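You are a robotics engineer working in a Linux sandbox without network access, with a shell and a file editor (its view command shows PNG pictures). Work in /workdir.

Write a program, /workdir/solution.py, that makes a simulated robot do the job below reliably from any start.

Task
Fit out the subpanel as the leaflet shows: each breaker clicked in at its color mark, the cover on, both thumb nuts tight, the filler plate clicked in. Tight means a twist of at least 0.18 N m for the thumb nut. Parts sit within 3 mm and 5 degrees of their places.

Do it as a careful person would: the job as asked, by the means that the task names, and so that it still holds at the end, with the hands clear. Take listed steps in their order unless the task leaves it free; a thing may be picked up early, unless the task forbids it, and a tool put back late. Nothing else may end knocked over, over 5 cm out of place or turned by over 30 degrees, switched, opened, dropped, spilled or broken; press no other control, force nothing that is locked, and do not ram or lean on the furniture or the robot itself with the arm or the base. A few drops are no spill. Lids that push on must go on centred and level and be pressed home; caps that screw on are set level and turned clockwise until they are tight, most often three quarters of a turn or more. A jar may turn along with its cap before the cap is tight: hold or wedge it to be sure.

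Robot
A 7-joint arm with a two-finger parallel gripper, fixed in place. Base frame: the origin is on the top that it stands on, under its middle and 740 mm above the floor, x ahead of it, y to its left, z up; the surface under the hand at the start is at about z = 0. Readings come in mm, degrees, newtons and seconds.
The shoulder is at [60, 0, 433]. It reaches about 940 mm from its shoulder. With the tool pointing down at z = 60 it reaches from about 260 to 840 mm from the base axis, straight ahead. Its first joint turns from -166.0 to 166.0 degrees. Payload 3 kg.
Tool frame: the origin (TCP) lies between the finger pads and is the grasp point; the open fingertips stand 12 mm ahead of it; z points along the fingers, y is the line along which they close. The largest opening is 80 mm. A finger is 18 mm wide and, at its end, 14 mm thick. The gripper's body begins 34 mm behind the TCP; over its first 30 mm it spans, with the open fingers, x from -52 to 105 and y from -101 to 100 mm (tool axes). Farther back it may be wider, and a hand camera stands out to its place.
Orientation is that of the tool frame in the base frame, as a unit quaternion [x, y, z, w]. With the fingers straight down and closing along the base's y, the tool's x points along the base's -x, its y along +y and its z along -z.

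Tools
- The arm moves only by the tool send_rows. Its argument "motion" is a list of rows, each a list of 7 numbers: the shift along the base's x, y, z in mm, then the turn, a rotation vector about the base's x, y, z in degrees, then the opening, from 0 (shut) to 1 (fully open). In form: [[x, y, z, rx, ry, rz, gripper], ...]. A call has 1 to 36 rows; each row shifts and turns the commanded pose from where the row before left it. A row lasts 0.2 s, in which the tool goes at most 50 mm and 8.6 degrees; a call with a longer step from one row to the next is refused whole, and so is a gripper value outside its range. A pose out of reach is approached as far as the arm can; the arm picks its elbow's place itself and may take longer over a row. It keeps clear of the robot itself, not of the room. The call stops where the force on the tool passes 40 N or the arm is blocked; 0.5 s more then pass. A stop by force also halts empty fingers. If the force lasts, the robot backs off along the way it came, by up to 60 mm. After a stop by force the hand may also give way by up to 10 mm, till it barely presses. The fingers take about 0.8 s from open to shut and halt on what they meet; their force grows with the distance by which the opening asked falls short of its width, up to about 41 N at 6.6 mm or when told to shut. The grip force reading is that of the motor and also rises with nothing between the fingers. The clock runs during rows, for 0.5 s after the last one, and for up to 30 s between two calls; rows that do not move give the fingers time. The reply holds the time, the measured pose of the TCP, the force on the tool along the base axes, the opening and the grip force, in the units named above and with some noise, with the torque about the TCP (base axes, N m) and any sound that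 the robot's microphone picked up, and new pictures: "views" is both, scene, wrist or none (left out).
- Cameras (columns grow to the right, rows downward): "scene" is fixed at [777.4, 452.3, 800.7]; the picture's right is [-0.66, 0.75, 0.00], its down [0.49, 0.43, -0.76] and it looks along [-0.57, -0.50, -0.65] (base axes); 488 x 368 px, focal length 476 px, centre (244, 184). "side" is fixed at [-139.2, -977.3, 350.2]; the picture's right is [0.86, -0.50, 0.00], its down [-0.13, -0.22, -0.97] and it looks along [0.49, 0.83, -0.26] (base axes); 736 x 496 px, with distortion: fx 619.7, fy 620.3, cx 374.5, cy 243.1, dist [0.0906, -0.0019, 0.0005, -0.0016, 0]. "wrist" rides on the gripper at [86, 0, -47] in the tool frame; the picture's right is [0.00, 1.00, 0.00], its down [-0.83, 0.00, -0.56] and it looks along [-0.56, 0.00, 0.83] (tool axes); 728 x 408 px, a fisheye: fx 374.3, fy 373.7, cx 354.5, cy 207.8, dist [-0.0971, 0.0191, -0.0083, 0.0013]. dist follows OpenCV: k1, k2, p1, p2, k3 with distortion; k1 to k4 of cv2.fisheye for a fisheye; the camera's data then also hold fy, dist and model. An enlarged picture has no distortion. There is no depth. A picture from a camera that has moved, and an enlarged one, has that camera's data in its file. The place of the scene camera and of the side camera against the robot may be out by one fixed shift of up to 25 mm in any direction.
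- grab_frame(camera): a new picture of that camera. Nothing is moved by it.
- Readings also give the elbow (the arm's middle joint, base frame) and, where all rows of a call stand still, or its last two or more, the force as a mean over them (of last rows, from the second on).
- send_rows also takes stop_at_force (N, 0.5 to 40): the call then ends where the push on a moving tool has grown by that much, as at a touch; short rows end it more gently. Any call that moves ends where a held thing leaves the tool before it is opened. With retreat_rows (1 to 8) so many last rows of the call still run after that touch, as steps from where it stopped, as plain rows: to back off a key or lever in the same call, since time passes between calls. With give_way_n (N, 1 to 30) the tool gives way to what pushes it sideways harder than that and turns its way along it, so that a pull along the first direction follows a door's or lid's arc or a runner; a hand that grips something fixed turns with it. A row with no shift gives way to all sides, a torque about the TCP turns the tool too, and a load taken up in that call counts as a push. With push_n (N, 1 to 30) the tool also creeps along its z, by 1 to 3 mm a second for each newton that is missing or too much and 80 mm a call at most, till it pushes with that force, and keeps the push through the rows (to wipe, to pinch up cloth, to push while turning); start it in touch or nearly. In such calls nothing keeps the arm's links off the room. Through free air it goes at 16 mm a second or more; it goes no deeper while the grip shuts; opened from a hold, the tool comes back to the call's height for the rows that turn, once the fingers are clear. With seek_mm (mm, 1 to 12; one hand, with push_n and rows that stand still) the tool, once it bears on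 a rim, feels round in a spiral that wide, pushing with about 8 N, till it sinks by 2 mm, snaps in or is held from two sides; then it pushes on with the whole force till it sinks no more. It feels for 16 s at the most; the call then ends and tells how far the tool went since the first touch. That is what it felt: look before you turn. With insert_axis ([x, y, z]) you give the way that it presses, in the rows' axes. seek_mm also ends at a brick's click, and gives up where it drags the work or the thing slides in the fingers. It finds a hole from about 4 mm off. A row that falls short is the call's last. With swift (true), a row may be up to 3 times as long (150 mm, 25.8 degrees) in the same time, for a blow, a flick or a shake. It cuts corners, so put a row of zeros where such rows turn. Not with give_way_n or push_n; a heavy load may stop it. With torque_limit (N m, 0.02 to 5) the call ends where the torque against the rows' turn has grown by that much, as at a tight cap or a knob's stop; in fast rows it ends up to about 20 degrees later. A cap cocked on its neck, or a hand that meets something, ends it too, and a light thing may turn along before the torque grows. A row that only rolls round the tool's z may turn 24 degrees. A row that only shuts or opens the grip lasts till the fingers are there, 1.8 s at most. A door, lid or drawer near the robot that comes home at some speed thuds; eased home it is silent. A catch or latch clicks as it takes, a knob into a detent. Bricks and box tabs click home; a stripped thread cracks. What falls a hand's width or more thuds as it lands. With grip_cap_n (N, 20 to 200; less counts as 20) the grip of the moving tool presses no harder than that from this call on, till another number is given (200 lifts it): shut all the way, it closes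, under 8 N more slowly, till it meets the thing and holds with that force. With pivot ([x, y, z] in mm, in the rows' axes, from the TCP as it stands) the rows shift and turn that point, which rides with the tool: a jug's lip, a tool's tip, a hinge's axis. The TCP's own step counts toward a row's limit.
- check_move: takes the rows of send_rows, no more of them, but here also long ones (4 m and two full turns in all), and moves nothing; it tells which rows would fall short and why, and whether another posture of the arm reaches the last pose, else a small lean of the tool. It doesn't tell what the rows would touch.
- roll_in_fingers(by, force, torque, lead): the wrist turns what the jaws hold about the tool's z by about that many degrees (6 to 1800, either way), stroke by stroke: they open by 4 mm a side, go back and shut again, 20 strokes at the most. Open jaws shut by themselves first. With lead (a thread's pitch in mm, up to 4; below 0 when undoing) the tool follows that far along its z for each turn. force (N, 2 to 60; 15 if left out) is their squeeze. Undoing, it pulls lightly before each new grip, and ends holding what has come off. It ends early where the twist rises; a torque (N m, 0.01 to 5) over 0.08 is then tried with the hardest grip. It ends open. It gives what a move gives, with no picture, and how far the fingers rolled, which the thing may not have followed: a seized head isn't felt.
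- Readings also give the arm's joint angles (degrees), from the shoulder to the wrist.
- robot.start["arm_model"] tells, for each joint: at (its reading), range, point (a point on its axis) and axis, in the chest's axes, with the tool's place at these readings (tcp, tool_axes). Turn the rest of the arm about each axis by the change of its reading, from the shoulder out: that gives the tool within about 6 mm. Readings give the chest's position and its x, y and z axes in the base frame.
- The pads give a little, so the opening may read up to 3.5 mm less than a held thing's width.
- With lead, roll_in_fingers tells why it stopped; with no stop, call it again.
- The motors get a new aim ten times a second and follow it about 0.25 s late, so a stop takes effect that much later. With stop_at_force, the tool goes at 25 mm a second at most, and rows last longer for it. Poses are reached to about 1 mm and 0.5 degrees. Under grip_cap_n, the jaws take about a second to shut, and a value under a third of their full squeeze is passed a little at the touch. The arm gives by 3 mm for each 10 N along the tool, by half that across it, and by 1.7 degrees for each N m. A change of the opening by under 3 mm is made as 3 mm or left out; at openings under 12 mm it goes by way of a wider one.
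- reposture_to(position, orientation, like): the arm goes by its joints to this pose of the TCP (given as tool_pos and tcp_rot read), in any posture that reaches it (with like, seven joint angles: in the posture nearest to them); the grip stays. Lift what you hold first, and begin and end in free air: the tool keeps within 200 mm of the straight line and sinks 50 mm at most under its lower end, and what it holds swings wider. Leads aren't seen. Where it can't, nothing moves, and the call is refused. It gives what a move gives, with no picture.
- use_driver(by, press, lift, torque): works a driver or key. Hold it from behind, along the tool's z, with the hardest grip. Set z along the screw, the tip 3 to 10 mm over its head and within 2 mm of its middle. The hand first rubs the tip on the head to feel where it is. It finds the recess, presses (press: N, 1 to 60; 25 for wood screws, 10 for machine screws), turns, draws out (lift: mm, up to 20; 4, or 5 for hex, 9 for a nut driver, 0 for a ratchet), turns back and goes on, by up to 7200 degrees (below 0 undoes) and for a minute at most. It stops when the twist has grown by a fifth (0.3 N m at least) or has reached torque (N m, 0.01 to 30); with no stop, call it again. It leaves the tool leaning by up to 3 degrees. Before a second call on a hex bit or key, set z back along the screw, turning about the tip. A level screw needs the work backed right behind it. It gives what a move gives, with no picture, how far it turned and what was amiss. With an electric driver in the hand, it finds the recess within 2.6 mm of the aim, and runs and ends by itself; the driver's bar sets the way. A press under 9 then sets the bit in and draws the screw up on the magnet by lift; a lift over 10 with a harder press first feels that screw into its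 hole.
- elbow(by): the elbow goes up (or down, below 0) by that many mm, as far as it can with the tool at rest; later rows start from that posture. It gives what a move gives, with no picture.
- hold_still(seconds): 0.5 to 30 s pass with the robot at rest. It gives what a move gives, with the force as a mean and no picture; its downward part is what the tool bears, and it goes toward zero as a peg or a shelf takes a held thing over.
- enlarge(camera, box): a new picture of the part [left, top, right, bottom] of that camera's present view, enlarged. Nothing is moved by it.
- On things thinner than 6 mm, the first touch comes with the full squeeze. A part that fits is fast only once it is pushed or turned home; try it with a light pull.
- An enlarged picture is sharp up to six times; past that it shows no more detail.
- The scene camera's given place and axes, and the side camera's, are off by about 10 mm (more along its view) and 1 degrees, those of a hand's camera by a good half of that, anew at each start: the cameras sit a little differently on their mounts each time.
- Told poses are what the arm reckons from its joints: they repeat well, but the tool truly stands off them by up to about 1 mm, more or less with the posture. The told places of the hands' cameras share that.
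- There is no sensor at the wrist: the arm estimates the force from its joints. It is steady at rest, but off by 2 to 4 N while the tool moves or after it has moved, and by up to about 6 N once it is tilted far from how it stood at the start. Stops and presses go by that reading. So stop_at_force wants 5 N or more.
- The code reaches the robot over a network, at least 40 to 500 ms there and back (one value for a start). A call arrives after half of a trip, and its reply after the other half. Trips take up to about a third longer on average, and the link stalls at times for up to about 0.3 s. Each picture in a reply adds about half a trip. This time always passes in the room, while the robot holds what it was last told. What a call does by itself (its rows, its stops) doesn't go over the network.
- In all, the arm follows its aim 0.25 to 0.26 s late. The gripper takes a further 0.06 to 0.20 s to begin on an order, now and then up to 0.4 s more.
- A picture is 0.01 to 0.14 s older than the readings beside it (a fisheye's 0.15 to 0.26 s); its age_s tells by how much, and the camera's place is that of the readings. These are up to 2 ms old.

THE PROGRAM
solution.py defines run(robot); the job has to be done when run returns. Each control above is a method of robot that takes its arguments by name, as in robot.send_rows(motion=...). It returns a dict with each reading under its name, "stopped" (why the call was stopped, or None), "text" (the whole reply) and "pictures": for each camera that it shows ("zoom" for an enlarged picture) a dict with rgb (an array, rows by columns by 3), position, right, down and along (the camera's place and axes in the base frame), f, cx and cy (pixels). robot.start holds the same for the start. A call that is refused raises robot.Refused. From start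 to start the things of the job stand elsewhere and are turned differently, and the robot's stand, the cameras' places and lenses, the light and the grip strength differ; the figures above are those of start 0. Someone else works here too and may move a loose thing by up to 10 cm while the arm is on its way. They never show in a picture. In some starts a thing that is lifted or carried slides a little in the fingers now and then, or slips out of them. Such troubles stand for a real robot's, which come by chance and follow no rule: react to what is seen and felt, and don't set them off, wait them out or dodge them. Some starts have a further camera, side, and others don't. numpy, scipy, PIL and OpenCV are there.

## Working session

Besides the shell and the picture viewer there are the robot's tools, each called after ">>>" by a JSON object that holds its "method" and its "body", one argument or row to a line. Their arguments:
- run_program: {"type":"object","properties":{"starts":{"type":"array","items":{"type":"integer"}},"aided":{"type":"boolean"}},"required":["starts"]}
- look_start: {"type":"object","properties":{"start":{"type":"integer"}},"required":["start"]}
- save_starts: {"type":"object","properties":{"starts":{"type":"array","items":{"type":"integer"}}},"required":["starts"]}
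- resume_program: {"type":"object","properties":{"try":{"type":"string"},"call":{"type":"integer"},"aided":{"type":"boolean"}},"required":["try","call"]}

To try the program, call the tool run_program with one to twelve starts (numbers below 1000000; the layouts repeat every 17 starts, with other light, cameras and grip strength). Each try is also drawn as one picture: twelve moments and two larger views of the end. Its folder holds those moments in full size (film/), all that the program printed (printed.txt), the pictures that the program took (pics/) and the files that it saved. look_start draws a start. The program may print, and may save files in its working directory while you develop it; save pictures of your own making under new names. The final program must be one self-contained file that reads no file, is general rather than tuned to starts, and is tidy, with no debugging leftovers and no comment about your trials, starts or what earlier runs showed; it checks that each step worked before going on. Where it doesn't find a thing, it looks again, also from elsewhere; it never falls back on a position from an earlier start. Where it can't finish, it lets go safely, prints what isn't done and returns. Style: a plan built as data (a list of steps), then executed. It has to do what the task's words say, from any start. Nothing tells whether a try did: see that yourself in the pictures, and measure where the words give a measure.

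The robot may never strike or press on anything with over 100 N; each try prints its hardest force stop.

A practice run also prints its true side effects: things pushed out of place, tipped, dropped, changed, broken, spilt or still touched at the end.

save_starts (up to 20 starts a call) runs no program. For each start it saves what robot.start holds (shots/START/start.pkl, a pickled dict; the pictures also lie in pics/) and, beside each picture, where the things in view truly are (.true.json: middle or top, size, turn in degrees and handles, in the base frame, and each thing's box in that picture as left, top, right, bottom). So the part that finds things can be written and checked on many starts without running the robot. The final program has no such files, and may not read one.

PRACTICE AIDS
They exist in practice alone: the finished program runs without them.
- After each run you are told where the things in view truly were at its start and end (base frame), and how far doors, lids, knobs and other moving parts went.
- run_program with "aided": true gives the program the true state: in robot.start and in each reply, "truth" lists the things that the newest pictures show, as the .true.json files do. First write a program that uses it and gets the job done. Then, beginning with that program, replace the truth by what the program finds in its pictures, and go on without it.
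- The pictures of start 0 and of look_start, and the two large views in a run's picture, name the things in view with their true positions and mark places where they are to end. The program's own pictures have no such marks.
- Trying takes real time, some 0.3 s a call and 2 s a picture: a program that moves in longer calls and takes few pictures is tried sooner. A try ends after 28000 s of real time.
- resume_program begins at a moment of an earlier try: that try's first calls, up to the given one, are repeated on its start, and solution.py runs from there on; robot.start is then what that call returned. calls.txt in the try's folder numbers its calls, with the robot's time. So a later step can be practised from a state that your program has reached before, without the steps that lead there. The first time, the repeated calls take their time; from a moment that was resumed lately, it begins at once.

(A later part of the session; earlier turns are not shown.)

>>> {"method": "run_program", "body": {
  "starts": [7012,7013,7014,7015,7016,7017,7018,7019,7020,7021,7022,7023]
}}

```text
start 7012: the program ran to its end; ended at 1069 s after 577 calls; force stops 0; side effects: none; picture: runs/036_start7012/film.png
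truly, at the start (base frame, mm): subpanel cover middle [279.0, 216.0, 13.0], turned -119.0 degrees; fifteen-amp breaker middle [112.0, -300.0, 12.0], turned -118.0 degrees; twenty-amp breaker middle [139.0, -419.0, 12.0], turned -73.0 degrees; double breaker middle [405.0, -362.0, 25.0], turned -109.0 degrees; twenty-amp breaker middle [353.0, -506.0, 12.0], turned 105.0 degrees; fifteen-amp breaker middle [498.0, -567.0, 12.0], turned -86.0 degrees; ground fault breaker middle [183.0, -551.0, 12.0], turned -92.0 degrees; thumb nut middle [194.0, -681.0, 8.0], turned 88.0 degrees; thumb nut middle [299.0, -593.0, 8.0], turned -81.0 degrees; filler plate middle [394.0, -689.0, 13.0], turned 54.0 degrees; subpanel leaflet middle [594.0, -93.0, 133.0], turned -93.0 degrees
truly, at the end (base frame, mm): subpanel cover middle [310.0, -150.0, 105.0], turned -90.0 degrees; fifteen-amp breaker middle [280.0, -61.0, 77.0], turned -89.0 degrees; twenty-amp breaker middle [280.0, -86.0, 78.0], turned -90.0 degrees; double breaker middle [280.0, -125.0, 77.0], turned -90.0 degrees; twenty-amp breaker middle [280.0, -163.0, 78.0], turned -90.0 degrees; fifteen-amp breaker middle [280.0, -188.0, 77.0], turned -90.0 degrees; ground fault breaker middle [280.0, -213.0, 77.0], turned -90.0 degrees; thumb nut middle [372.0, -255.0, 103.0], turned -28.0 degrees; thumb nut middle [372.0, -45.0, 103.0], turned 176.0 degrees; filler plate middle [279.0, -239.0, 101.0], turned 90.0 degrees; subpanel leaflet middle [594.0, -93.0, 133.0], turned -93.0 degrees
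truly, parts that move: cordless heat gun trigger slides from 0 (shut) to 8 (open) mm: -0 at the start, -0 to -0 on the way, -0 at the end; auger drill chuck turns from 0 (shut) to 360 (open) degrees: 0 at the start, 0 to 0 on the way, 0 at the end
the red breaker at slot 2: stopped in row 1: the force on the tool changed by as much as was asked
The subpanel is fitted out.

start 7013: the program ran to its end; ended at 1050 s after 543 calls; force stops 0; side effects: none; picture: runs/036_start7013/film.png
truly, at the start (base frame, mm): subpanel cover middle [247.0, 59.0, 13.0], turned -84.0 degrees; fifteen-amp breaker middle [55.0, -369.0, 12.0], turned -175.0 degrees; twenty-amp breaker middle [157.0, -551.0, 12.0], turned -19.0 degrees; double breaker middle [273.0, -523.0, 37.0], turned -62.0 degrees; twenty-amp breaker middle [448.0, -620.0, 38.0], turned -91.0 degrees; fifteen-amp breaker middle [263.0, -717.0, 12.0], turned -46.0 degrees; ground fault breaker middle [8.0, -562.0, 12.0], turned 127.0 degrees; thumb nut middle [167.0, -732.0, 8.0], turned 86.0 degrees; thumb nut middle [101.0, -795.0, 8.0], turned 116.0 degrees; filler plate middle [364.0, -613.0, 13.0], turned -100.0 degrees
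truly, at the end (base frame, mm): subpanel cover middle [310.0, -301.0, 105.0], turned -90.0 degrees; fifteen-amp breaker middle [280.0, -211.0, 77.0], turned -89.0 degrees; twenty-amp breaker middle [280.0, -313.0, 78.0], turned -90.0 degrees; double breaker middle [280.0, -275.0, 77.0], turned -90.0 degrees; twenty-amp breaker middle [280.0, -237.0, 78.0], turned -90.0 degrees; fifteen-amp breaker middle [280.0, -338.0, 77.0], turned -90.0 degrees; ground fault breaker middle [280.0, -364.0, 77.0], turned -90.0 degrees; thumb nut middle [372.0, -195.0, 103.0], turned -22.0 degrees; thumb nut middle [372.0, -405.0, 103.0], turned 1.0 degrees; filler plate middle [279.0, -389.0, 101.0], turned -91.0 degrees; subpanel leaflet middle [572.0, -245.0, 133.0], turned -91.0 degrees
truly, parts that move: cordless heat gun trigger slides from 0 (shut) to 8 (open) mm: -0 at the start, -0 to -0 on the way, -0 at the end
The subpanel is fitted out.

start 7014: the program ran to its end; ended at 1249 s after 649 calls; force stops 0; side effects: none; picture: runs/036_start7014/film.png
truly, at the start (base frame, mm): subpanel cover middle [226.0, 315.0, 13.0], turned -99.0 degrees; fifteen-amp breaker middle [213.0, -256.0, 37.0], turned -97.0 degrees; twenty-amp breaker middle [83.0, -283.0, 12.0], turned 112.0 degrees; double breaker middle [328.0, -253.0, 37.0], turned -67.0 degrees; twenty-amp breaker middle [482.0, -312.0, 12.0], turned -154.0 degrees; fifteen-amp breaker middle [315.0, -449.0, 37.0], turned -86.0 degrees; ground fault breaker middle [150.0, -420.0, 37.0], turned -73.0 degrees; thumb nut middle [240.0, -508.0, 8.0], turned 126.0 degrees; thumb nut middle [291.0, -551.0, 8.0], turned 64.0 degrees; filler plate middle [481.0, -504.0, 13.0], turned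 -7.0 degrees
truly, at the end (base frame, mm): subpanel cover middle [310.0, -51.0, 105.0], turned -90.0 degrees; fifteen-amp breaker middle [280.0, -88.0, 77.0], turned -90.0 degrees; twenty-amp breaker middle [280.0, 13.0, 78.0], turned -90.0 degrees; double breaker middle [280.0, -25.0, 77.0], turned -90.0 degrees; twenty-amp breaker middle [280.0, -63.0, 78.0], turned -90.0 degrees; fifteen-amp breaker middle [280.0, 39.0, 77.0], turned -90.0 degrees; ground fault breaker middle [280.0, -114.0, 77.0], turned -90.0 degrees; thumb nut middle [372.0, -155.0, 103.0], turned 26.0 degrees; thumb nut middle [372.0, 55.0, 103.0], turned -43.0 degrees; filler plate middle [280.0, -140.0, 101.0], turned 90.0 degrees; subpanel leaflet middle [561.0, 4.0, 133.0], turned -81.0 degrees
truly, parts that move: cordless heat gun trigger slides from 0 (shut) to 8 (open) mm: -0 at the start, -0 to -0 on the way, -0 at the end; auger drill chuck turns from 0 (shut) to 360 (open) degrees: 0 at the start, 0 to 0 on the way, 0 at the end; auger drill trigger slides from 0 (shut) to 8 (open) mm: -0 at the start, -0 to -0 on the way, -0 at the end
the blue breaker at slot 1: stopped in row 8: the held thing left the tool
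the red breaker at slot 2: stopped in row 2: the force on the tool changed by as much as was asked
the blue breaker at slot 6: it met something before it was down on the bench
the right thumb nut: stopped in row 4: the held thing left the tool
The subpanel is fitted out.

start 7015: the program ran to its end; ended at 866 s after 538 calls; force stops 0; side effects: none; picture: runs/036_start7015/film.png
truly, at the start (base frame, mm): subpanel cover middle [-7.0, 314.0, 13.0], turned -13.0 degrees; fifteen-amp breaker middle [425.0, 103.0, 12.0], turned 11.0 degrees; twenty-amp breaker middle [667.0, 254.0, 12.0], turned -49.0 degrees; double breaker middle [593.0, 368.0, 25.0], turned -30.0 degrees; twenty-amp breaker middle [688.0, 381.0, 38.0], turned -8.0 degrees; fifteen-amp breaker middle [769.0, 394.0, 12.0], turned -160.0 degrees; ground fault breaker middle [618.0, 91.0, 12.0], turned -15.0 degrees; thumb nut middle [649.0, -37.0, 8.0], turned 148.0 degrees; thumb nut middle [781.0, 300.0, 8.0], turned 33.0 degrees; filler plate middle [795.0, 192.0, 13.0], turned -143.0 degrees
truly, at the end (base frame, mm): subpanel cover middle [350.0, 310.0, 105.0], turned 0.0 degrees; fifteen-amp breaker middle [261.0, 280.0, 77.0], turned 0.0 degrees; twenty-amp breaker middle [363.0, 280.0, 78.0], turned 0.0 degrees; double breaker middle [325.0, 280.0, 77.0], turned 0.0 degrees; twenty-amp breaker middle [286.0, 280.0, 78.0], turned 0.0 degrees; fifteen-amp breaker middle [388.0, 280.0, 77.0], turned 0.0 degrees; ground fault breaker middle [413.0, 280.0, 77.0], turned 0.0 degrees; thumb nut middle [245.0, 372.0, 103.0], turned 134.0 degrees; thumb nut middle [455.0, 372.0, 103.0], turned 18.0 degrees; filler plate middle [439.0, 280.0, 101.0], turned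 180.0 degrees; subpanel leaflet middle [330.0, 601.0, 133.0], turned -3.0 degrees
truly, parts that move: cordless heat gun trigger slides from 0 (shut) to 8 (open) mm: -0 at the start, -0 to -0 on the way, -0 at the end
The subpanel is fitted out.

start 7016: the program ran to its end; ended at 1204 s after 667 calls; force stops 1, the hardest at 40 N; side effects: none; picture: runs/036_start7016/film.png
truly, at the start (base frame, mm): subpanel cover middle [239.0, 274.0, 13.0], turned -99.0 degrees; fifteen-amp breaker middle [273.0, -258.0, 12.0], turned 133.0 degrees; twenty-amp breaker middle [138.0, -326.0, 12.0], turned 85.0 degrees; double breaker middle [385.0, -246.0, 25.0], turned -131.0 degrees; twenty-amp breaker middle [384.0, -365.0, 12.0], turned -71.0 degrees; fifteen-amp breaker middle [457.0, -452.0, 37.0], turned -99.0 degrees; ground fault breaker middle [277.0, -464.0, 12.0], turned -140.0 degrees; thumb nut middle [116.0, -591.0, 8.0], turned -11.0 degrees; thumb nut middle [273.0, -562.0, 8.0], turned 108.0 degrees; filler plate middle [366.0, -508.0, 13.0], turned 127.0 degrees
truly, at the end (base frame, mm): subpanel cover middle [310.0, -50.0, 105.0], turned -90.0 degrees; fifteen-amp breaker middle [280.0, -88.0, 77.0], turned -90.0 degrees; twenty-amp breaker middle [280.0, -63.0, 78.0], turned -89.0 degrees; double breaker middle [280.0, -25.0, 77.0], turned -90.0 degrees; twenty-amp breaker middle [280.0, 13.0, 78.0], turned -90.0 degrees; fifteen-amp breaker middle [280.0, 39.0, 77.0], turned -90.0 degrees; ground fault breaker middle [280.0, -114.0, 77.0], turned -90.0 degrees; thumb nut middle [372.0, -155.0, 103.0], turned -121.0 degrees; thumb nut middle [372.0, 55.0, 103.0], turned 6.0 degrees; filler plate middle [279.0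, -139.0, 101.0], turned 90.0 degrees; subpanel leaflet middle [595.0, 18.0, 133.0], turned -87.0 degrees
truly, parts that move: cordless heat gun trigger slides from 0 (shut) to 8 (open) mm: -0 at the start, -0 to -0 on the way, -0 at the end; auger drill chuck turns from 0 (shut) to 360 (open) degrees: 0 at the start, 0 to 0 on the way, 0 at the end
the green breaker at slot 3: it is not where it was
The subpanel is fitted out.

start 7017: the program ran to its end; ended at 1359 s after 741 calls; force stops 1, the hardest at 40 N; side effects: none; picture: runs/036_start7017/film.png
truly, at the start (base frame, mm): subpanel cover middle [42.0, 307.0, 13.0], turned 2.0 degrees; fifteen-amp breaker middle [468.0, 92.0, 12.0], turned -149.0 degrees; twenty-amp breaker middle [585.0, 170.0, 12.0], turned 117.0 degrees; double breaker middle [579.0, 432.0, 25.0], turned 92.0 degrees; twenty-amp breaker middle [599.0, 278.0, 12.0], turned 13.0 degrees; fifteen-amp breaker middle [767.0, 372.0, 37.0], turned -25.0 degrees; ground fault breaker middle [711.0, 112.0, 12.0], turned 97.0 degrees; thumb nut middle [862.0, 87.0, 8.0], turned 128.0 degrees; thumb nut middle [875.0, 198.0, 8.0], turned -171.0 degrees; filler plate middle [804.0, 273.0, 13.0], turned -32.0 degrees
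truly, at the end (base frame, mm): subpanel cover middle [350.0, 310.0, 105.0], turned 0.0 degrees; fifteen-amp breaker middle [388.0, 280.0, 77.0], turned 0.0 degrees; twenty-amp breaker middle [363.0, 280.0, 78.0], turned 0.0 degrees; double breaker middle [325.0, 280.0, 77.0], turned 1.0 degrees; twenty-amp breaker middle [286.0, 280.0, 78.0], turned 0.0 degrees; fifteen-amp breaker middle [261.0, 280.0, 77.0], turned 0.0 degrees; ground fault breaker middle [413.0, 280.0, 77.0], turned 0.0 degrees; thumb nut middle [245.0, 372.0, 103.0], turned 107.0 degrees; thumb nut middle [455.0, 372.0, 103.0], turned 175.0 degrees; filler plate middle [439.0, 280.0, 101.0], turned 0.0 degrees; subpanel leaflet middle [421.0, 612.0, 133.0], turned 1.0 degrees
the red breaker at slot 5: it has slid in the fingers
the cover: stopped in row 6: the held thing left the tool
the right thumb nut: it met something hard
The subpanel is fitted out.

start 7018: the program ran to its end; ended at 1226 s after 644 calls; force stops 1, the hardest at 40 N; side effects: none; picture: runs/036_start7018/film.png
truly, at the start (base frame, mm): subpanel cover middle [12.0, -299.0, 13.0], turned -12.0 degrees; fifteen-amp breaker middle [439.0, -433.0, 12.0], turned -129.0 degrees; twenty-amp breaker middle [623.0, -264.0, 12.0], turned 19.0 degrees; double breaker middle [546.0, -143.0, 25.0], turned -132.0 degrees; twenty-amp breaker middle [634.0, -162.0, 12.0], turned -44.0 degrees; fifteen-amp breaker middle [719.0, -141.0, 12.0], turned 38.0 degrees; ground fault breaker middle [564.0, -380.0, 12.0], turned -140.0 degrees; thumb nut middle [726.0, -431.0, 8.0], turned -86.0 degrees; thumb nut middle [745.0, -339.0, 8.0], turned 138.0 degrees; filler plate middle [741.0, -38.0, 13.0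], turned -95.0 degrees
truly, at the end (base frame, mm): subpanel cover middle [351.0, -190.0, 105.0], turned 0.0 degrees; fifteen-amp breaker middle [261.0, -220.0, 77.0], turned 0.0 degrees; twenty-amp breaker middle [286.0, -220.0, 78.0], turned 1.0 degrees; double breaker middle [325.0, -220.0, 77.0], turned 0.0 degrees; twenty-amp breaker middle [363.0, -220.0, 78.0], turned 0.0 degrees; fifteen-amp breaker middle [388.0, -220.0, 77.0], turned 0.0 degrees; ground fault breaker middle [414.0, -220.0, 77.0], turned 0.0 degrees; thumb nut middle [455.0, -128.0, 103.0], turned -104.0 degrees; thumb nut middle [245.0, -128.0, 103.0], turned 124.0 degrees; filler plate middle [440.0, -220.0, 101.0], turned 180.0 degrees; subpanel leaflet middle [460.0, 83.0, 133.0], turned 6.0 degrees
truly, parts that move: auger drill chuck turns from 0 (shut) to 360 (open) degrees: 0 at the start, 0 to 0 on the way, 0 at the end; cordless heat gun trigger slides from 0 (shut) to 8 (open) mm: -0 at the start, -0 to -0 on the way, -0 at the end
The subpanel is fitted out.

start 7019: the program ran to its end; ended at 898 s after 551 calls; force stops 0; side effects: none; picture: runs/036_start7019/film.png
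truly, at the start (base frame, mm): subpanel cover middle [16.0, 302.0, 13.0], turned 7.0 degrees; fifteen-amp breaker middle [521.0, 86.0, 12.0], turned -45.0 degrees; twenty-amp breaker middle [624.0, 151.0, 38.0], turned 19.0 degrees; double breaker middle [568.0, 358.0, 25.0], turned -78.0 degrees; twenty-amp breaker middle [677.0, 249.0, 38.0], turned -18.0 degrees; fifteen-amp breaker middle [701.0, 407.0, 37.0], turned 13.0 degrees; ground fault breaker middle [734.0, 125.0, 12.0], turned 176.0 degrees; thumb nut middle [747.0, 288.0, 8.0], turned 103.0 degrees; thumb nut middle [831.0, 126.0, 8.0], turned 96.0 degrees; filler plate middle [839.0, 217.0, 13.0], turned 139.0 degrees; subpanel leaflet middle [443.0, 548.0, 133.0], turned 2.0 degrees
truly, at the end (base frame, mm): subpanel cover middle [350.0, 261.0, 105.0], turned 0.0 degrees; fifteen-amp breaker middle [388.0, 230.0, 77.0], turned 0.0 degrees; twenty-amp breaker middle [286.0, 230.0, 78.0], turned 0.0 degrees; double breaker middle [325.0, 230.0, 77.0], turned 0.0 degrees; twenty-amp breaker middle [363.0, 230.0, 78.0], turned 0.0 degrees; fifteen-amp breaker middle [261.0, 230.0, 77.0], turned 0.0 degrees; ground fault breaker middle [413.0, 230.0, 77.0], turned 0.0 degrees; thumb nut middle [245.0, 322.0, 103.0], turned 89.0 degrees; thumb nut middle [455.0, 322.0, 103.0], turned 75.0 degrees; filler plate middle [439.0, 231.0, 101.0], turned -180.0 degrees; subpanel leaflet middle [443.0, 548.0, 133.0], turned 2.0 degrees
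truly, parts that move: cordless heat gun trigger slides from 0 (shut) to 8 (open) mm: -0 at the start, -0 to -0 on the way, -0 at the end
The subpanel is fitted out.

start 7020: the program ran to its end; ended at 1279 s after 668 calls; force stops 0; side effects: none; picture: runs/036_start7020/film.png
truly, at the start (base frame, mm): subpanel cover middle [256.0, 104.0, 13.0], turned -98.0 degrees; fifteen-amp breaker middle [272.0, -495.0, 12.0], turned 16.0 degrees; twenty-amp breaker middle [60.0, -414.0, 12.0], turned 102.0 degrees; double breaker middle [388.0, -462.0, 25.0], turned 57.0 degrees; twenty-amp breaker middle [314.0, -594.0, 38.0], turned -107.0 degrees; fifteen-amp breaker middle [281.0, -677.0, 12.0], turned -54.0 degrees; ground fault breaker middle [161.0, -632.0, 12.0], turned -27.0 degrees; thumb nut middle [236.0, -583.0, 8.0], turned 53.0 degrees; thumb nut middle [96.0, -775.0, 8.0], turned 138.0 degrees; filler plate middle [397.0, -606.0, 13.0], turned -173.0 degrees
truly, at the end (base frame, mm): subpanel cover middle [310.0, -250.0, 105.0], turned -90.0 degrees; fifteen-amp breaker middle [280.0, -161.0, 77.0], turned -89.0 degrees; twenty-amp breaker middle [280.0, -263.0, 78.0], turned -89.0 degrees; double breaker middle [280.0, -225.0, 77.0], turned -90.0 degrees; twenty-amp breaker middle [280.0, -187.0, 78.0], turned -90.0 degrees; fifteen-amp breaker middle [280.0, -288.0, 77.0], turned -90.0 degrees; ground fault breaker middle [280.0, -314.0, 77.0], turned -90.0 degrees; thumb nut middle [372.0, -145.0, 103.0], turned -53.0 degrees; thumb nut middle [372.0, -355.0, 103.0], turned 26.0 degrees; filler plate middle [280.0, -339.0, 101.0], turned -90.0 degrees; subpanel leaflet middle [591.0, -297.0, 133.0], turned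 -87.0 degrees
truly, parts that move: cordless heat gun trigger slides from 0 (shut) to 8 (open) mm: -0 at the start, -0 to -0 on the way, -0 at the end
the blue breaker at slot 1: stopped in row 12: the held thing left the tool
the red breaker at slot 2: stopped in row 14: the held thing left the tool
the green breaker at slot 3: stopped in row 12: the held thing left the tool
the yellow breaker at slot 7: stopped in row 19: the held thing left the tool
The subpanel is fitted out.

start 7021: the program ran to its end; ended at 1355 s after 650 calls; force stops 0; side effects: none; picture: runs/036_start7021/film.png
truly, at the start (base frame, mm): subpanel cover middle [279.0, 275.0, 13.0], turned -91.0 degrees; fifteen-amp breaker middle [137.0, -273.0, 37.0], turned -75.0 degrees; twenty-amp breaker middle [247.0, -337.0, 12.0], turned -93.0 degrees; double breaker middle [411.0, -265.0, 37.0], turned -87.0 degrees; twenty-amp breaker middle [375.0, -375.0, 12.0], turned 164.0 degrees; fifteen-amp breaker middle [493.0, -396.0, 12.0], turned -10.0 degrees; ground fault breaker middle [183.0, -428.0, 37.0], turned -80.0 degrees; thumb nut middle [127.0, -514.0, 8.0], turned 18.0 degrees; thumb nut middle [377.0, -587.0, 8.0], turned 95.0 degrees; filler plate middle [233.0, -579.0, 13.0], turned 115.0 degrees
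truly, at the end (base frame, mm): subpanel cover middle [310.0, -50.0, 105.0], turned -90.0 degrees; fifteen-amp breaker middle [280.0, 39.0, 77.0], turned -89.0 degrees; twenty-amp breaker middle [280.0, 13.0, 78.0], turned -90.0 degrees; double breaker middle [280.0, -25.0, 77.0], turned -90.0 degrees; twenty-amp breaker middle [280.0, -63.0, 78.0], turned -90.0 degrees; fifteen-amp breaker middle [280.0, -88.0, 77.0], turned -90.0 degrees; ground fault breaker middle [280.0, -114.0, 77.0], turned -90.0 degrees; thumb nut middle [372.0, 55.0, 103.0], turned -87.0 degrees; thumb nut middle [372.0, -155.0, 103.0], turned -5.0 degrees; filler plate middle [279.0, -139.0, 101.0], turned 90.0 degrees; subpanel leaflet middle [572.0, -111.0, 133.0], turned -89.0 degrees
truly, parts that move: cordless heat gun trigger slides from 0 (shut) to 8 (open) mm: -0 at the start, -0 to -0 on the way, -0 at the end; auger drill chuck turns from 0 (shut) to 360 (open) degrees: 0 at the start, 0 to 0 on the way, 0 at the end; auger drill trigger slides from 0 (shut) to 8 (open) mm: -0 at the start, -0 to -0 on the way, -0 at the end
the blue breaker at slot 1: it has slid in the fingers
the red breaker at slot 5: stopped in row 21: the held thing left the tool
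the yellow breaker at slot 7: stopped in row 7: the held thing left the tool
the left thumb nut: the fingers did not close on it
the left thumb nut: stopped in row 3: the held thing left the tool
The subpanel is fitted out.

start 7022: the program ran to its end; ended at 1256 s after 672 calls; force stops 1, the hardest at 40 N; side effects: none; picture: runs/036_start7022/film.png
truly, at the start (base frame, mm): subpanel cover middle [318.0, 210.0, 13.0], turned -110.0 degrees; fifteen-amp breaker middle [135.0, -310.0, 12.0], turned 42.0 degrees; twenty-amp breaker middle [217.0, -433.0, 12.0], turned -45.0 degrees; double breaker middle [365.0, -408.0, 37.0], turned -74.0 degrees; twenty-amp breaker middle [328.0, -502.0, 38.0], turned -86.0 degrees; fifteen-amp breaker middle [445.0, -521.0, 12.0], turned 120.0 degrees; ground fault breaker middle [209.0, -580.0, 12.0], turned -105.0 degrees; thumb nut middle [183.0, -699.0, 8.0], turned -165.0 degrees; thumb nut middle [320.0, -706.0, 8.0], turned -166.0 degrees; filler plate middle [485.0, -641.0, 13.0], turned 49.0 degrees; subpanel leaflet middle [550.0, -202.0, 133.0], turned -90.0 degrees
truly, at the end (base frame, mm): subpanel cover middle [309.0, -151.0, 105.0], turned -90.0 degrees; fifteen-amp breaker middle [280.0, -61.0, 77.0], turned -90.0 degrees; twenty-amp breaker middle [280.0, -163.0, 78.0], turned -90.0 degrees; double breaker middle [280.0, -125.0, 77.0], turned -90.0 degrees; twenty-amp breaker middle [280.0, -87.0, 78.0], turned -91.0 degrees; fifteen-amp breaker middle [280.0, -188.0, 77.0], turned -90.0 degrees; ground fault breaker middle [280.0, -214.0, 77.0], turned -90.0 degrees; thumb nut middle [372.0, -255.0, 103.0], turned 83.0 degrees; thumb nut middle [372.0, -45.0,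 103.0], turned 92.0 degrees; filler plate middle [279.0, -240.0, 101.0], turned 89.0 degrees; subpanel leaflet middle [550.0, -202.0, 133.0], turned -90.0 degrees
truly, parts that move: cordless heat gun trigger slides from 0 (shut) to 8 (open) mm: -0 at the start, -0 to -0 on the way, -0 at the end; auger drill chuck turns from 0 (shut) to 360 (open) degrees: 0 at the start, 0 to 0 on the way, 0 at the end
the red breaker at slot 2: it has slid in the fingers
the red breaker at slot 2: it has slid in the fingers
The subpanel is fitted out.

start 7023: the program ran to its end; ended at 1125 s after 681 calls; force stops 0; side effects: none; picture: runs/036_start7023/film.png
truly, at the start (base frame, mm): subpanel cover middle [271.0, 45.0, 13.0], turned -92.0 degrees; fifteen-amp breaker middle [261.0, -518.0, 12.0], turned -61.0 degrees; twenty-amp breaker middle [142.0, -547.0, 38.0], turned -65.0 degrees; double breaker middle [395.0, -497.0, 25.0], turned 166.0 degrees; twenty-amp breaker middle [400.0, -591.0, 12.0], turned 122.0 degrees; fifteen-amp breaker middle [421.0, -693.0, 12.0], turned 111.0 degrees; ground fault breaker middle [257.0, -663.0, 12.0], turned 28.0 degrees; thumb nut middle [179.0, -720.0, 8.0], turned 160.0 degrees; thumb nut middle [353.0, -774.0, 8.0], turned 3.0 degrees; filler plate middle [498.0, -720.0, 13.0], turned 169.0 degrees; subpanel leaflet middle [584.0, -327.0, 133.0], turned -93.0 degrees
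truly, at the end (base frame, mm): subpanel cover middle [310.0, -301.0, 105.0], turned -90.0 degrees; fifteen-amp breaker middle [280.0, -338.0, 77.0], turned -90.0 degrees; twenty-amp breaker middle [280.0, -237.0, 78.0], turned -90.0 degrees; double breaker middle [280.0, -275.0, 77.0], turned -90.0 degrees; twenty-amp breaker middle [280.0, -313.0, 78.0], turned -90.0 degrees; fifteen-amp breaker middle [280.0, -211.0, 77.0], turned -90.0 degrees; ground fault breaker middle [280.0, -364.0, 77.0], turned -90.0 degrees; thumb nut middle [372.0, -195.0, 103.0], turned 57.0 degrees; thumb nut middle [372.0, -405.0, 103.0], turned -106.0 degrees; filler plate middle [280.0, -390.0, 101.0], turned 90.0 degrees; subpanel leaflet middle [584.0, -327.0, 133.0], turned -93.0 degrees
truly, parts that move: cordless heat gun trigger slides from 0 (shut) to 8 (open) mm: -0 at the start, -0 to -0 on the way, -0 at the end
the red breaker at slot 5: stopped in row 4: the held thing left the tool
the red breaker at slot 5: it is not where it was
the blue breaker at slot 6: stopped in row 35: the held thing left the tool
The subpanel is fitted out.
```

```bash
cd /workdir && md5sum solution.py solution_036.py runs/036_start7012/solution.py && ls runs/036_start7012 runs/036_start7012/film && tail -45 runs/036_start7012/calls.txt | cut -c1-200 && grep -n -i 'torque' runs/036_start7012/calls.txt | cut -c1-220 | tail -20
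```

```text
a99fc3f0da8e8d482aceb553312419a9  solution.py
a99fc3f0da8e8d482aceb553312419a9  solution_036.py
a99fc3f0da8e8d482aceb553312419a9  runs/036_start7012/solution.py
runs/036_start7012:
calls.txt
film
film.png
pics
printed.txt
solution.py

runs/036_start7012/film:
00_0s.png
01_35s.png
02_74s.png
03_123s.png
04_176s.png
05_248s.png
06_355s.png
07_493s.png
08_683s.png
09_800s.png
10_935s.png
11_1069s.png
533 1002.5 s send_rows
534 1003.6 s send_rows
535 1004.5 s send_rows
536 1007.1 s send_rows
537 1008.4 s send_rows
538 1009.5 s send_rows
539 1010.5 s send_rows
540 1011.4 s send_rows
541 1012.9 s send_rows
542 1014.1 s send_rows
543 1015.7 s send_rows
544 1016.8 s send_rows
545 1017.6 s send_rows
546 1018.7 s send_rows
547 1020.0 s send_rows
548 1021.0 s send_rows
549 1024.1 s send_rows
550 1025.3 s send_rows
551 1026.4 s send_rows
552 1027.8 s send_rows
553 1029.5 s send_rows
554 1033.1 s reposture_to
555 1033.9 s send_rows
556 1034.1 s enlarge
557 1035.0 s check_move
558 1035.9 s send_rows
559 1039.9 s send_rows
560 1041.0 s send_rows
561 1042.8 s send_rows
562 1043.9 s send_rows
563 1045.2 s send_rows
564 1050.6 s send_rows
565 1050.8 s enlarge
566 1052.7 s send_rows
567 1053.8 s send_rows
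568 1054.6 s send_rows
569 1057.9 s send_rows
570 1059.5 s send_rows
571 1061.4 s send_rows
572 1062.4 s send_rows
573 1063.5 s send_rows
574 1064.6 s send_rows
575 1066.0 s send_rows
576 1067.1 s send_rows
577 1068.6 s send_rows
```

```bash
cd /workdir && python3 - <<'E'
import cv2,numpy as np
tiles=[]
for s in range(7012,7024):
    im=cv2.imread(f'runs/036_start{s}/film.png'); t=im[600:,:].copy()
    t=cv2.resize(t,(960,300),interpolation=cv2.INTER_AREA); cv2.putText(t,str(s),(4,24),0,.8,(255,255,255),2); tiles.append(t)
for k in range(2):
    T=tiles[6*k:6*k+6]
    cv2.imwrite(f'v/end036_{k}.png',np.vstack([np.hstack(T[i:i+2]) for i in (0,2,4)]))
E
```

```text
(no output)
```

View /workdir/v/end036_0.png

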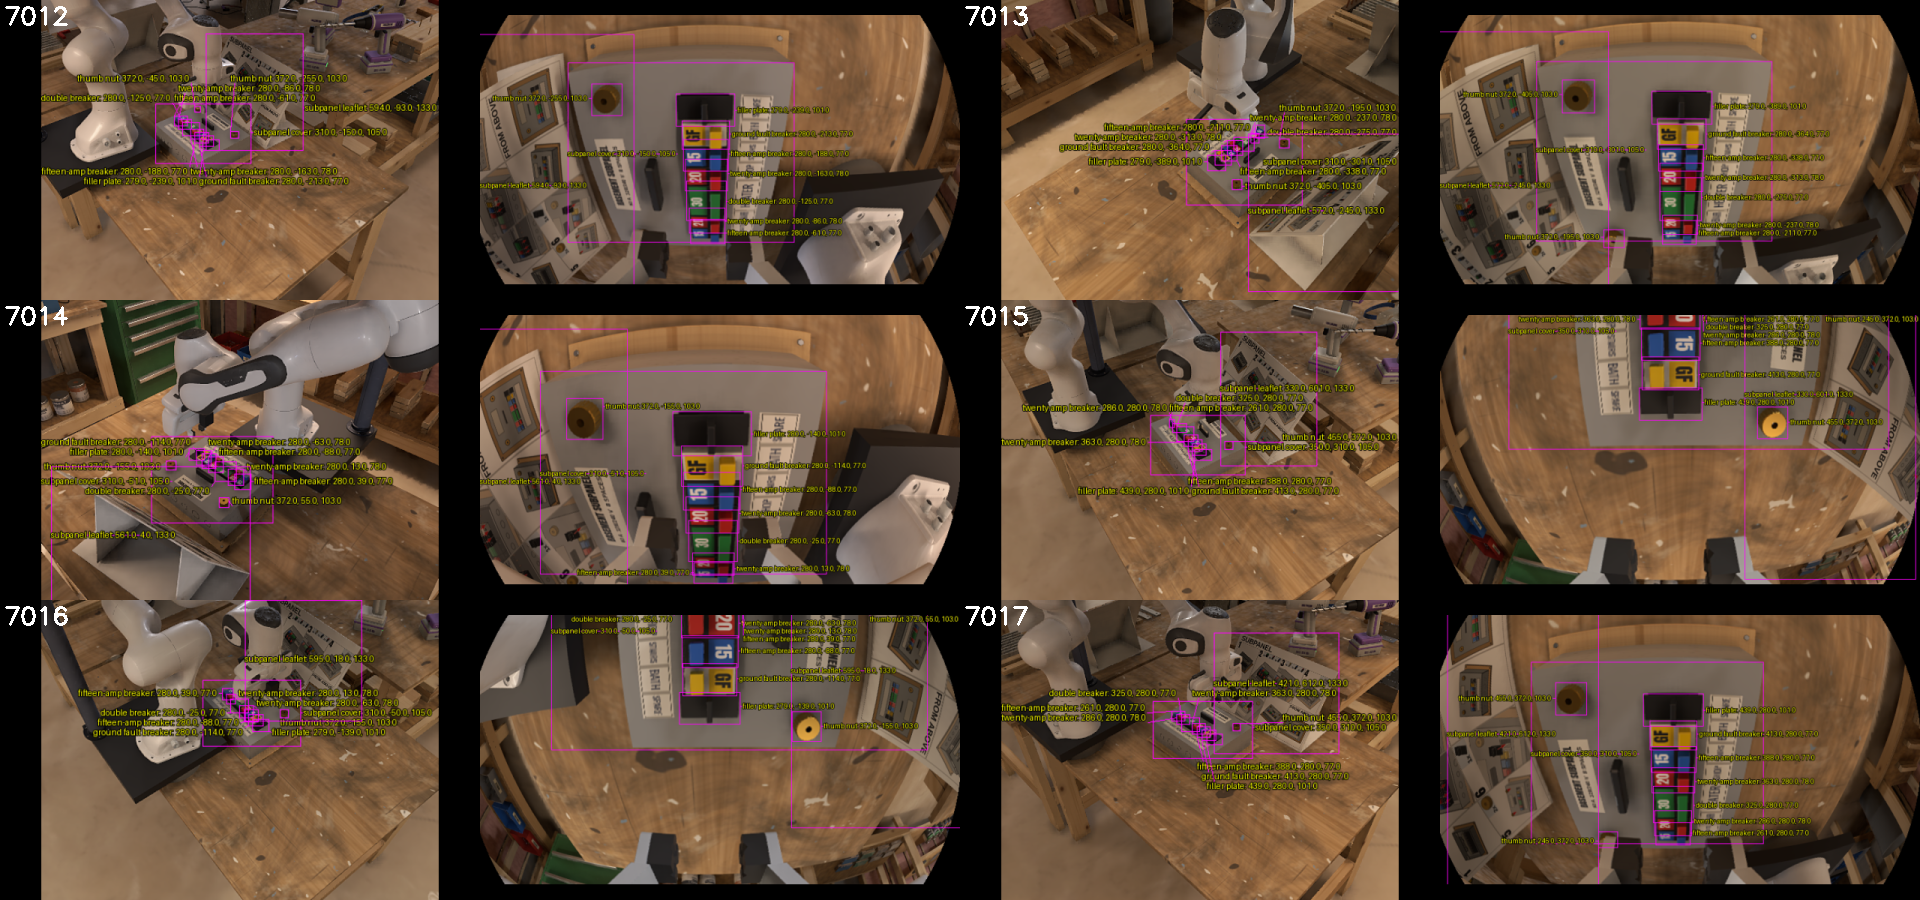

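View /workdir/v/end036_1.png

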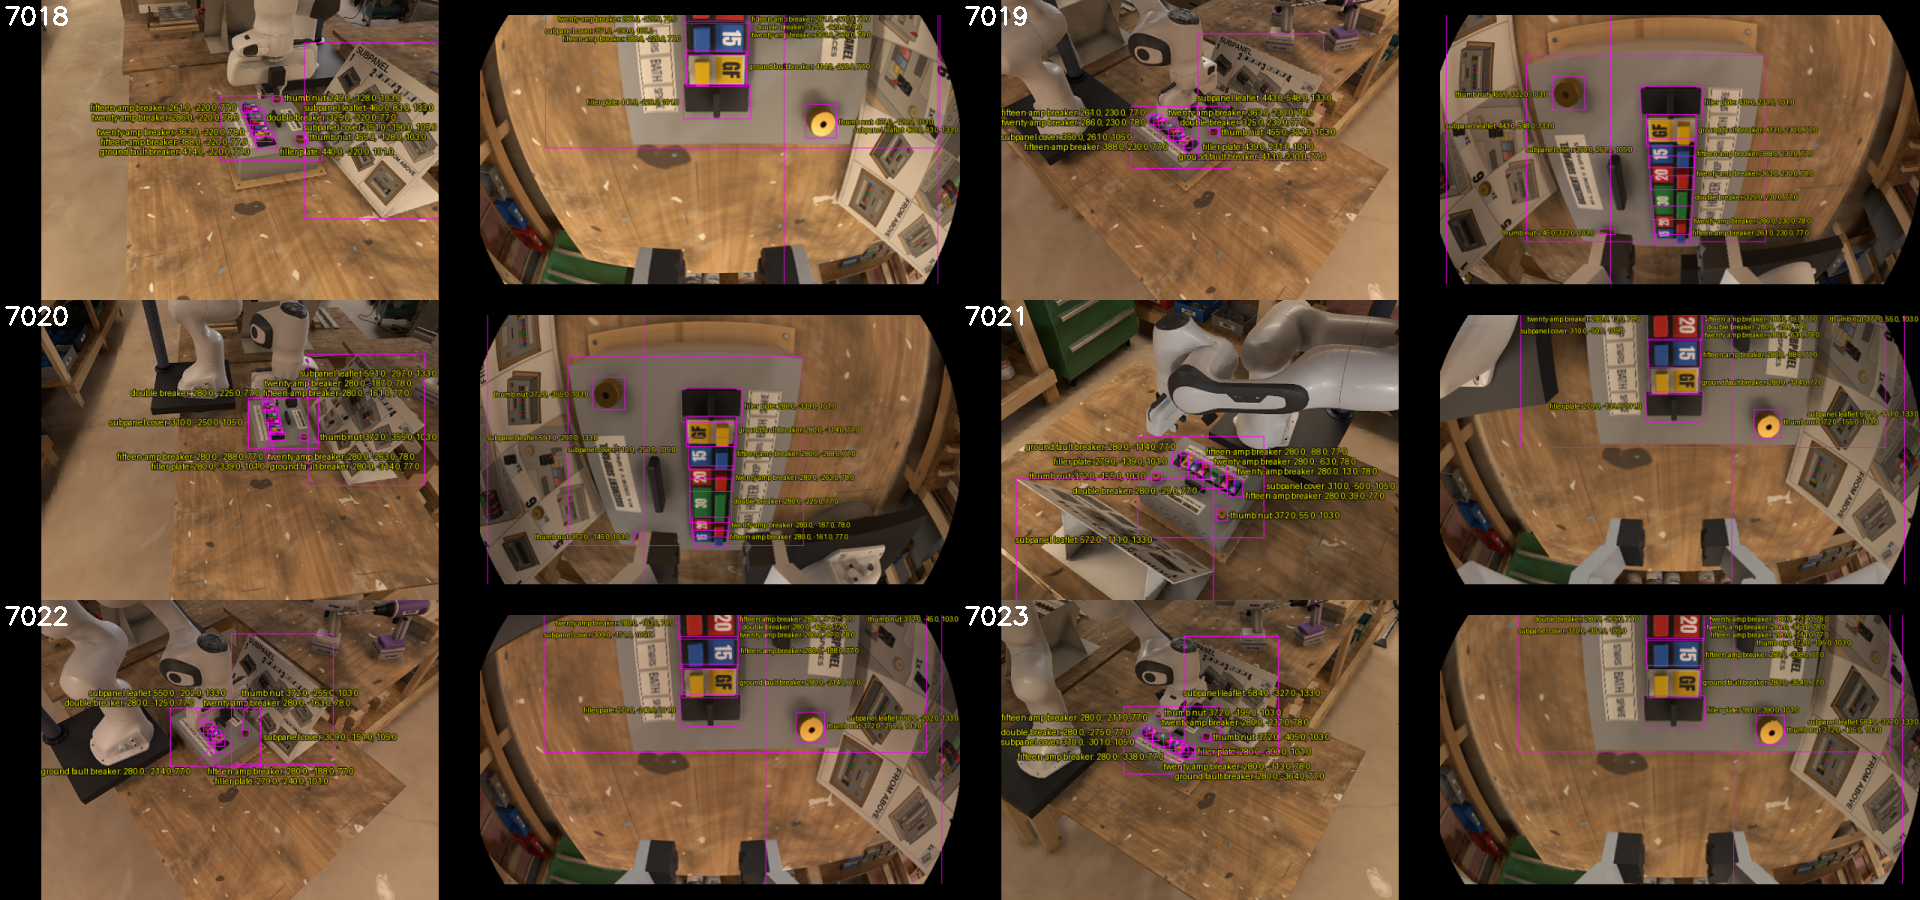

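```bash
cd /workdir && sed -n 1,8p solution.py && grep -n -i -E '#.*(trial|earlier run|debug|todo|start [0-9]|layout)' solution.py; grep -c 'print(' solution.py; for p in 'left the tool' 'slid in the fingers' 'changed by as much\|met something before' 'something hard' 'did not close' 'not where it was' 'fitted out'; do echo "$p: $(cat runs/036_start70*/printed.txt | grep -c "$p") in $(grep -l "$p" runs/036_start70*/printed.txt | wc -l) tries"; done; md5sum solution.py runs/036_start7023/solution.py
```

```text
"""Fits out the subpanel: six breakers, the cover, two thumb nuts and the filler plate.

The wrist camera surveys the bench and measures each part again before it is taken. A part that lies on
its side is stood up on a bare spot first. The job itself is the list of steps that build_plan returns.
"""

import math
from collections import Counter
3
left the tool: 12 in 5 tries
slid in the fingers: 4 in 3 tries
changed by as much\|met something before: 3 in 2 tries
something hard: 1 in 1 tries
did not close: 1 in 1 tries
not where it was: 2 in 2 tries
fitted out: 12 in 12 tries
a99fc3f0da8e8d482aceb553312419a9  solution.py
a99fc3f0da8e8d482aceb553312419a9  runs/036_start7023/solution.py
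```

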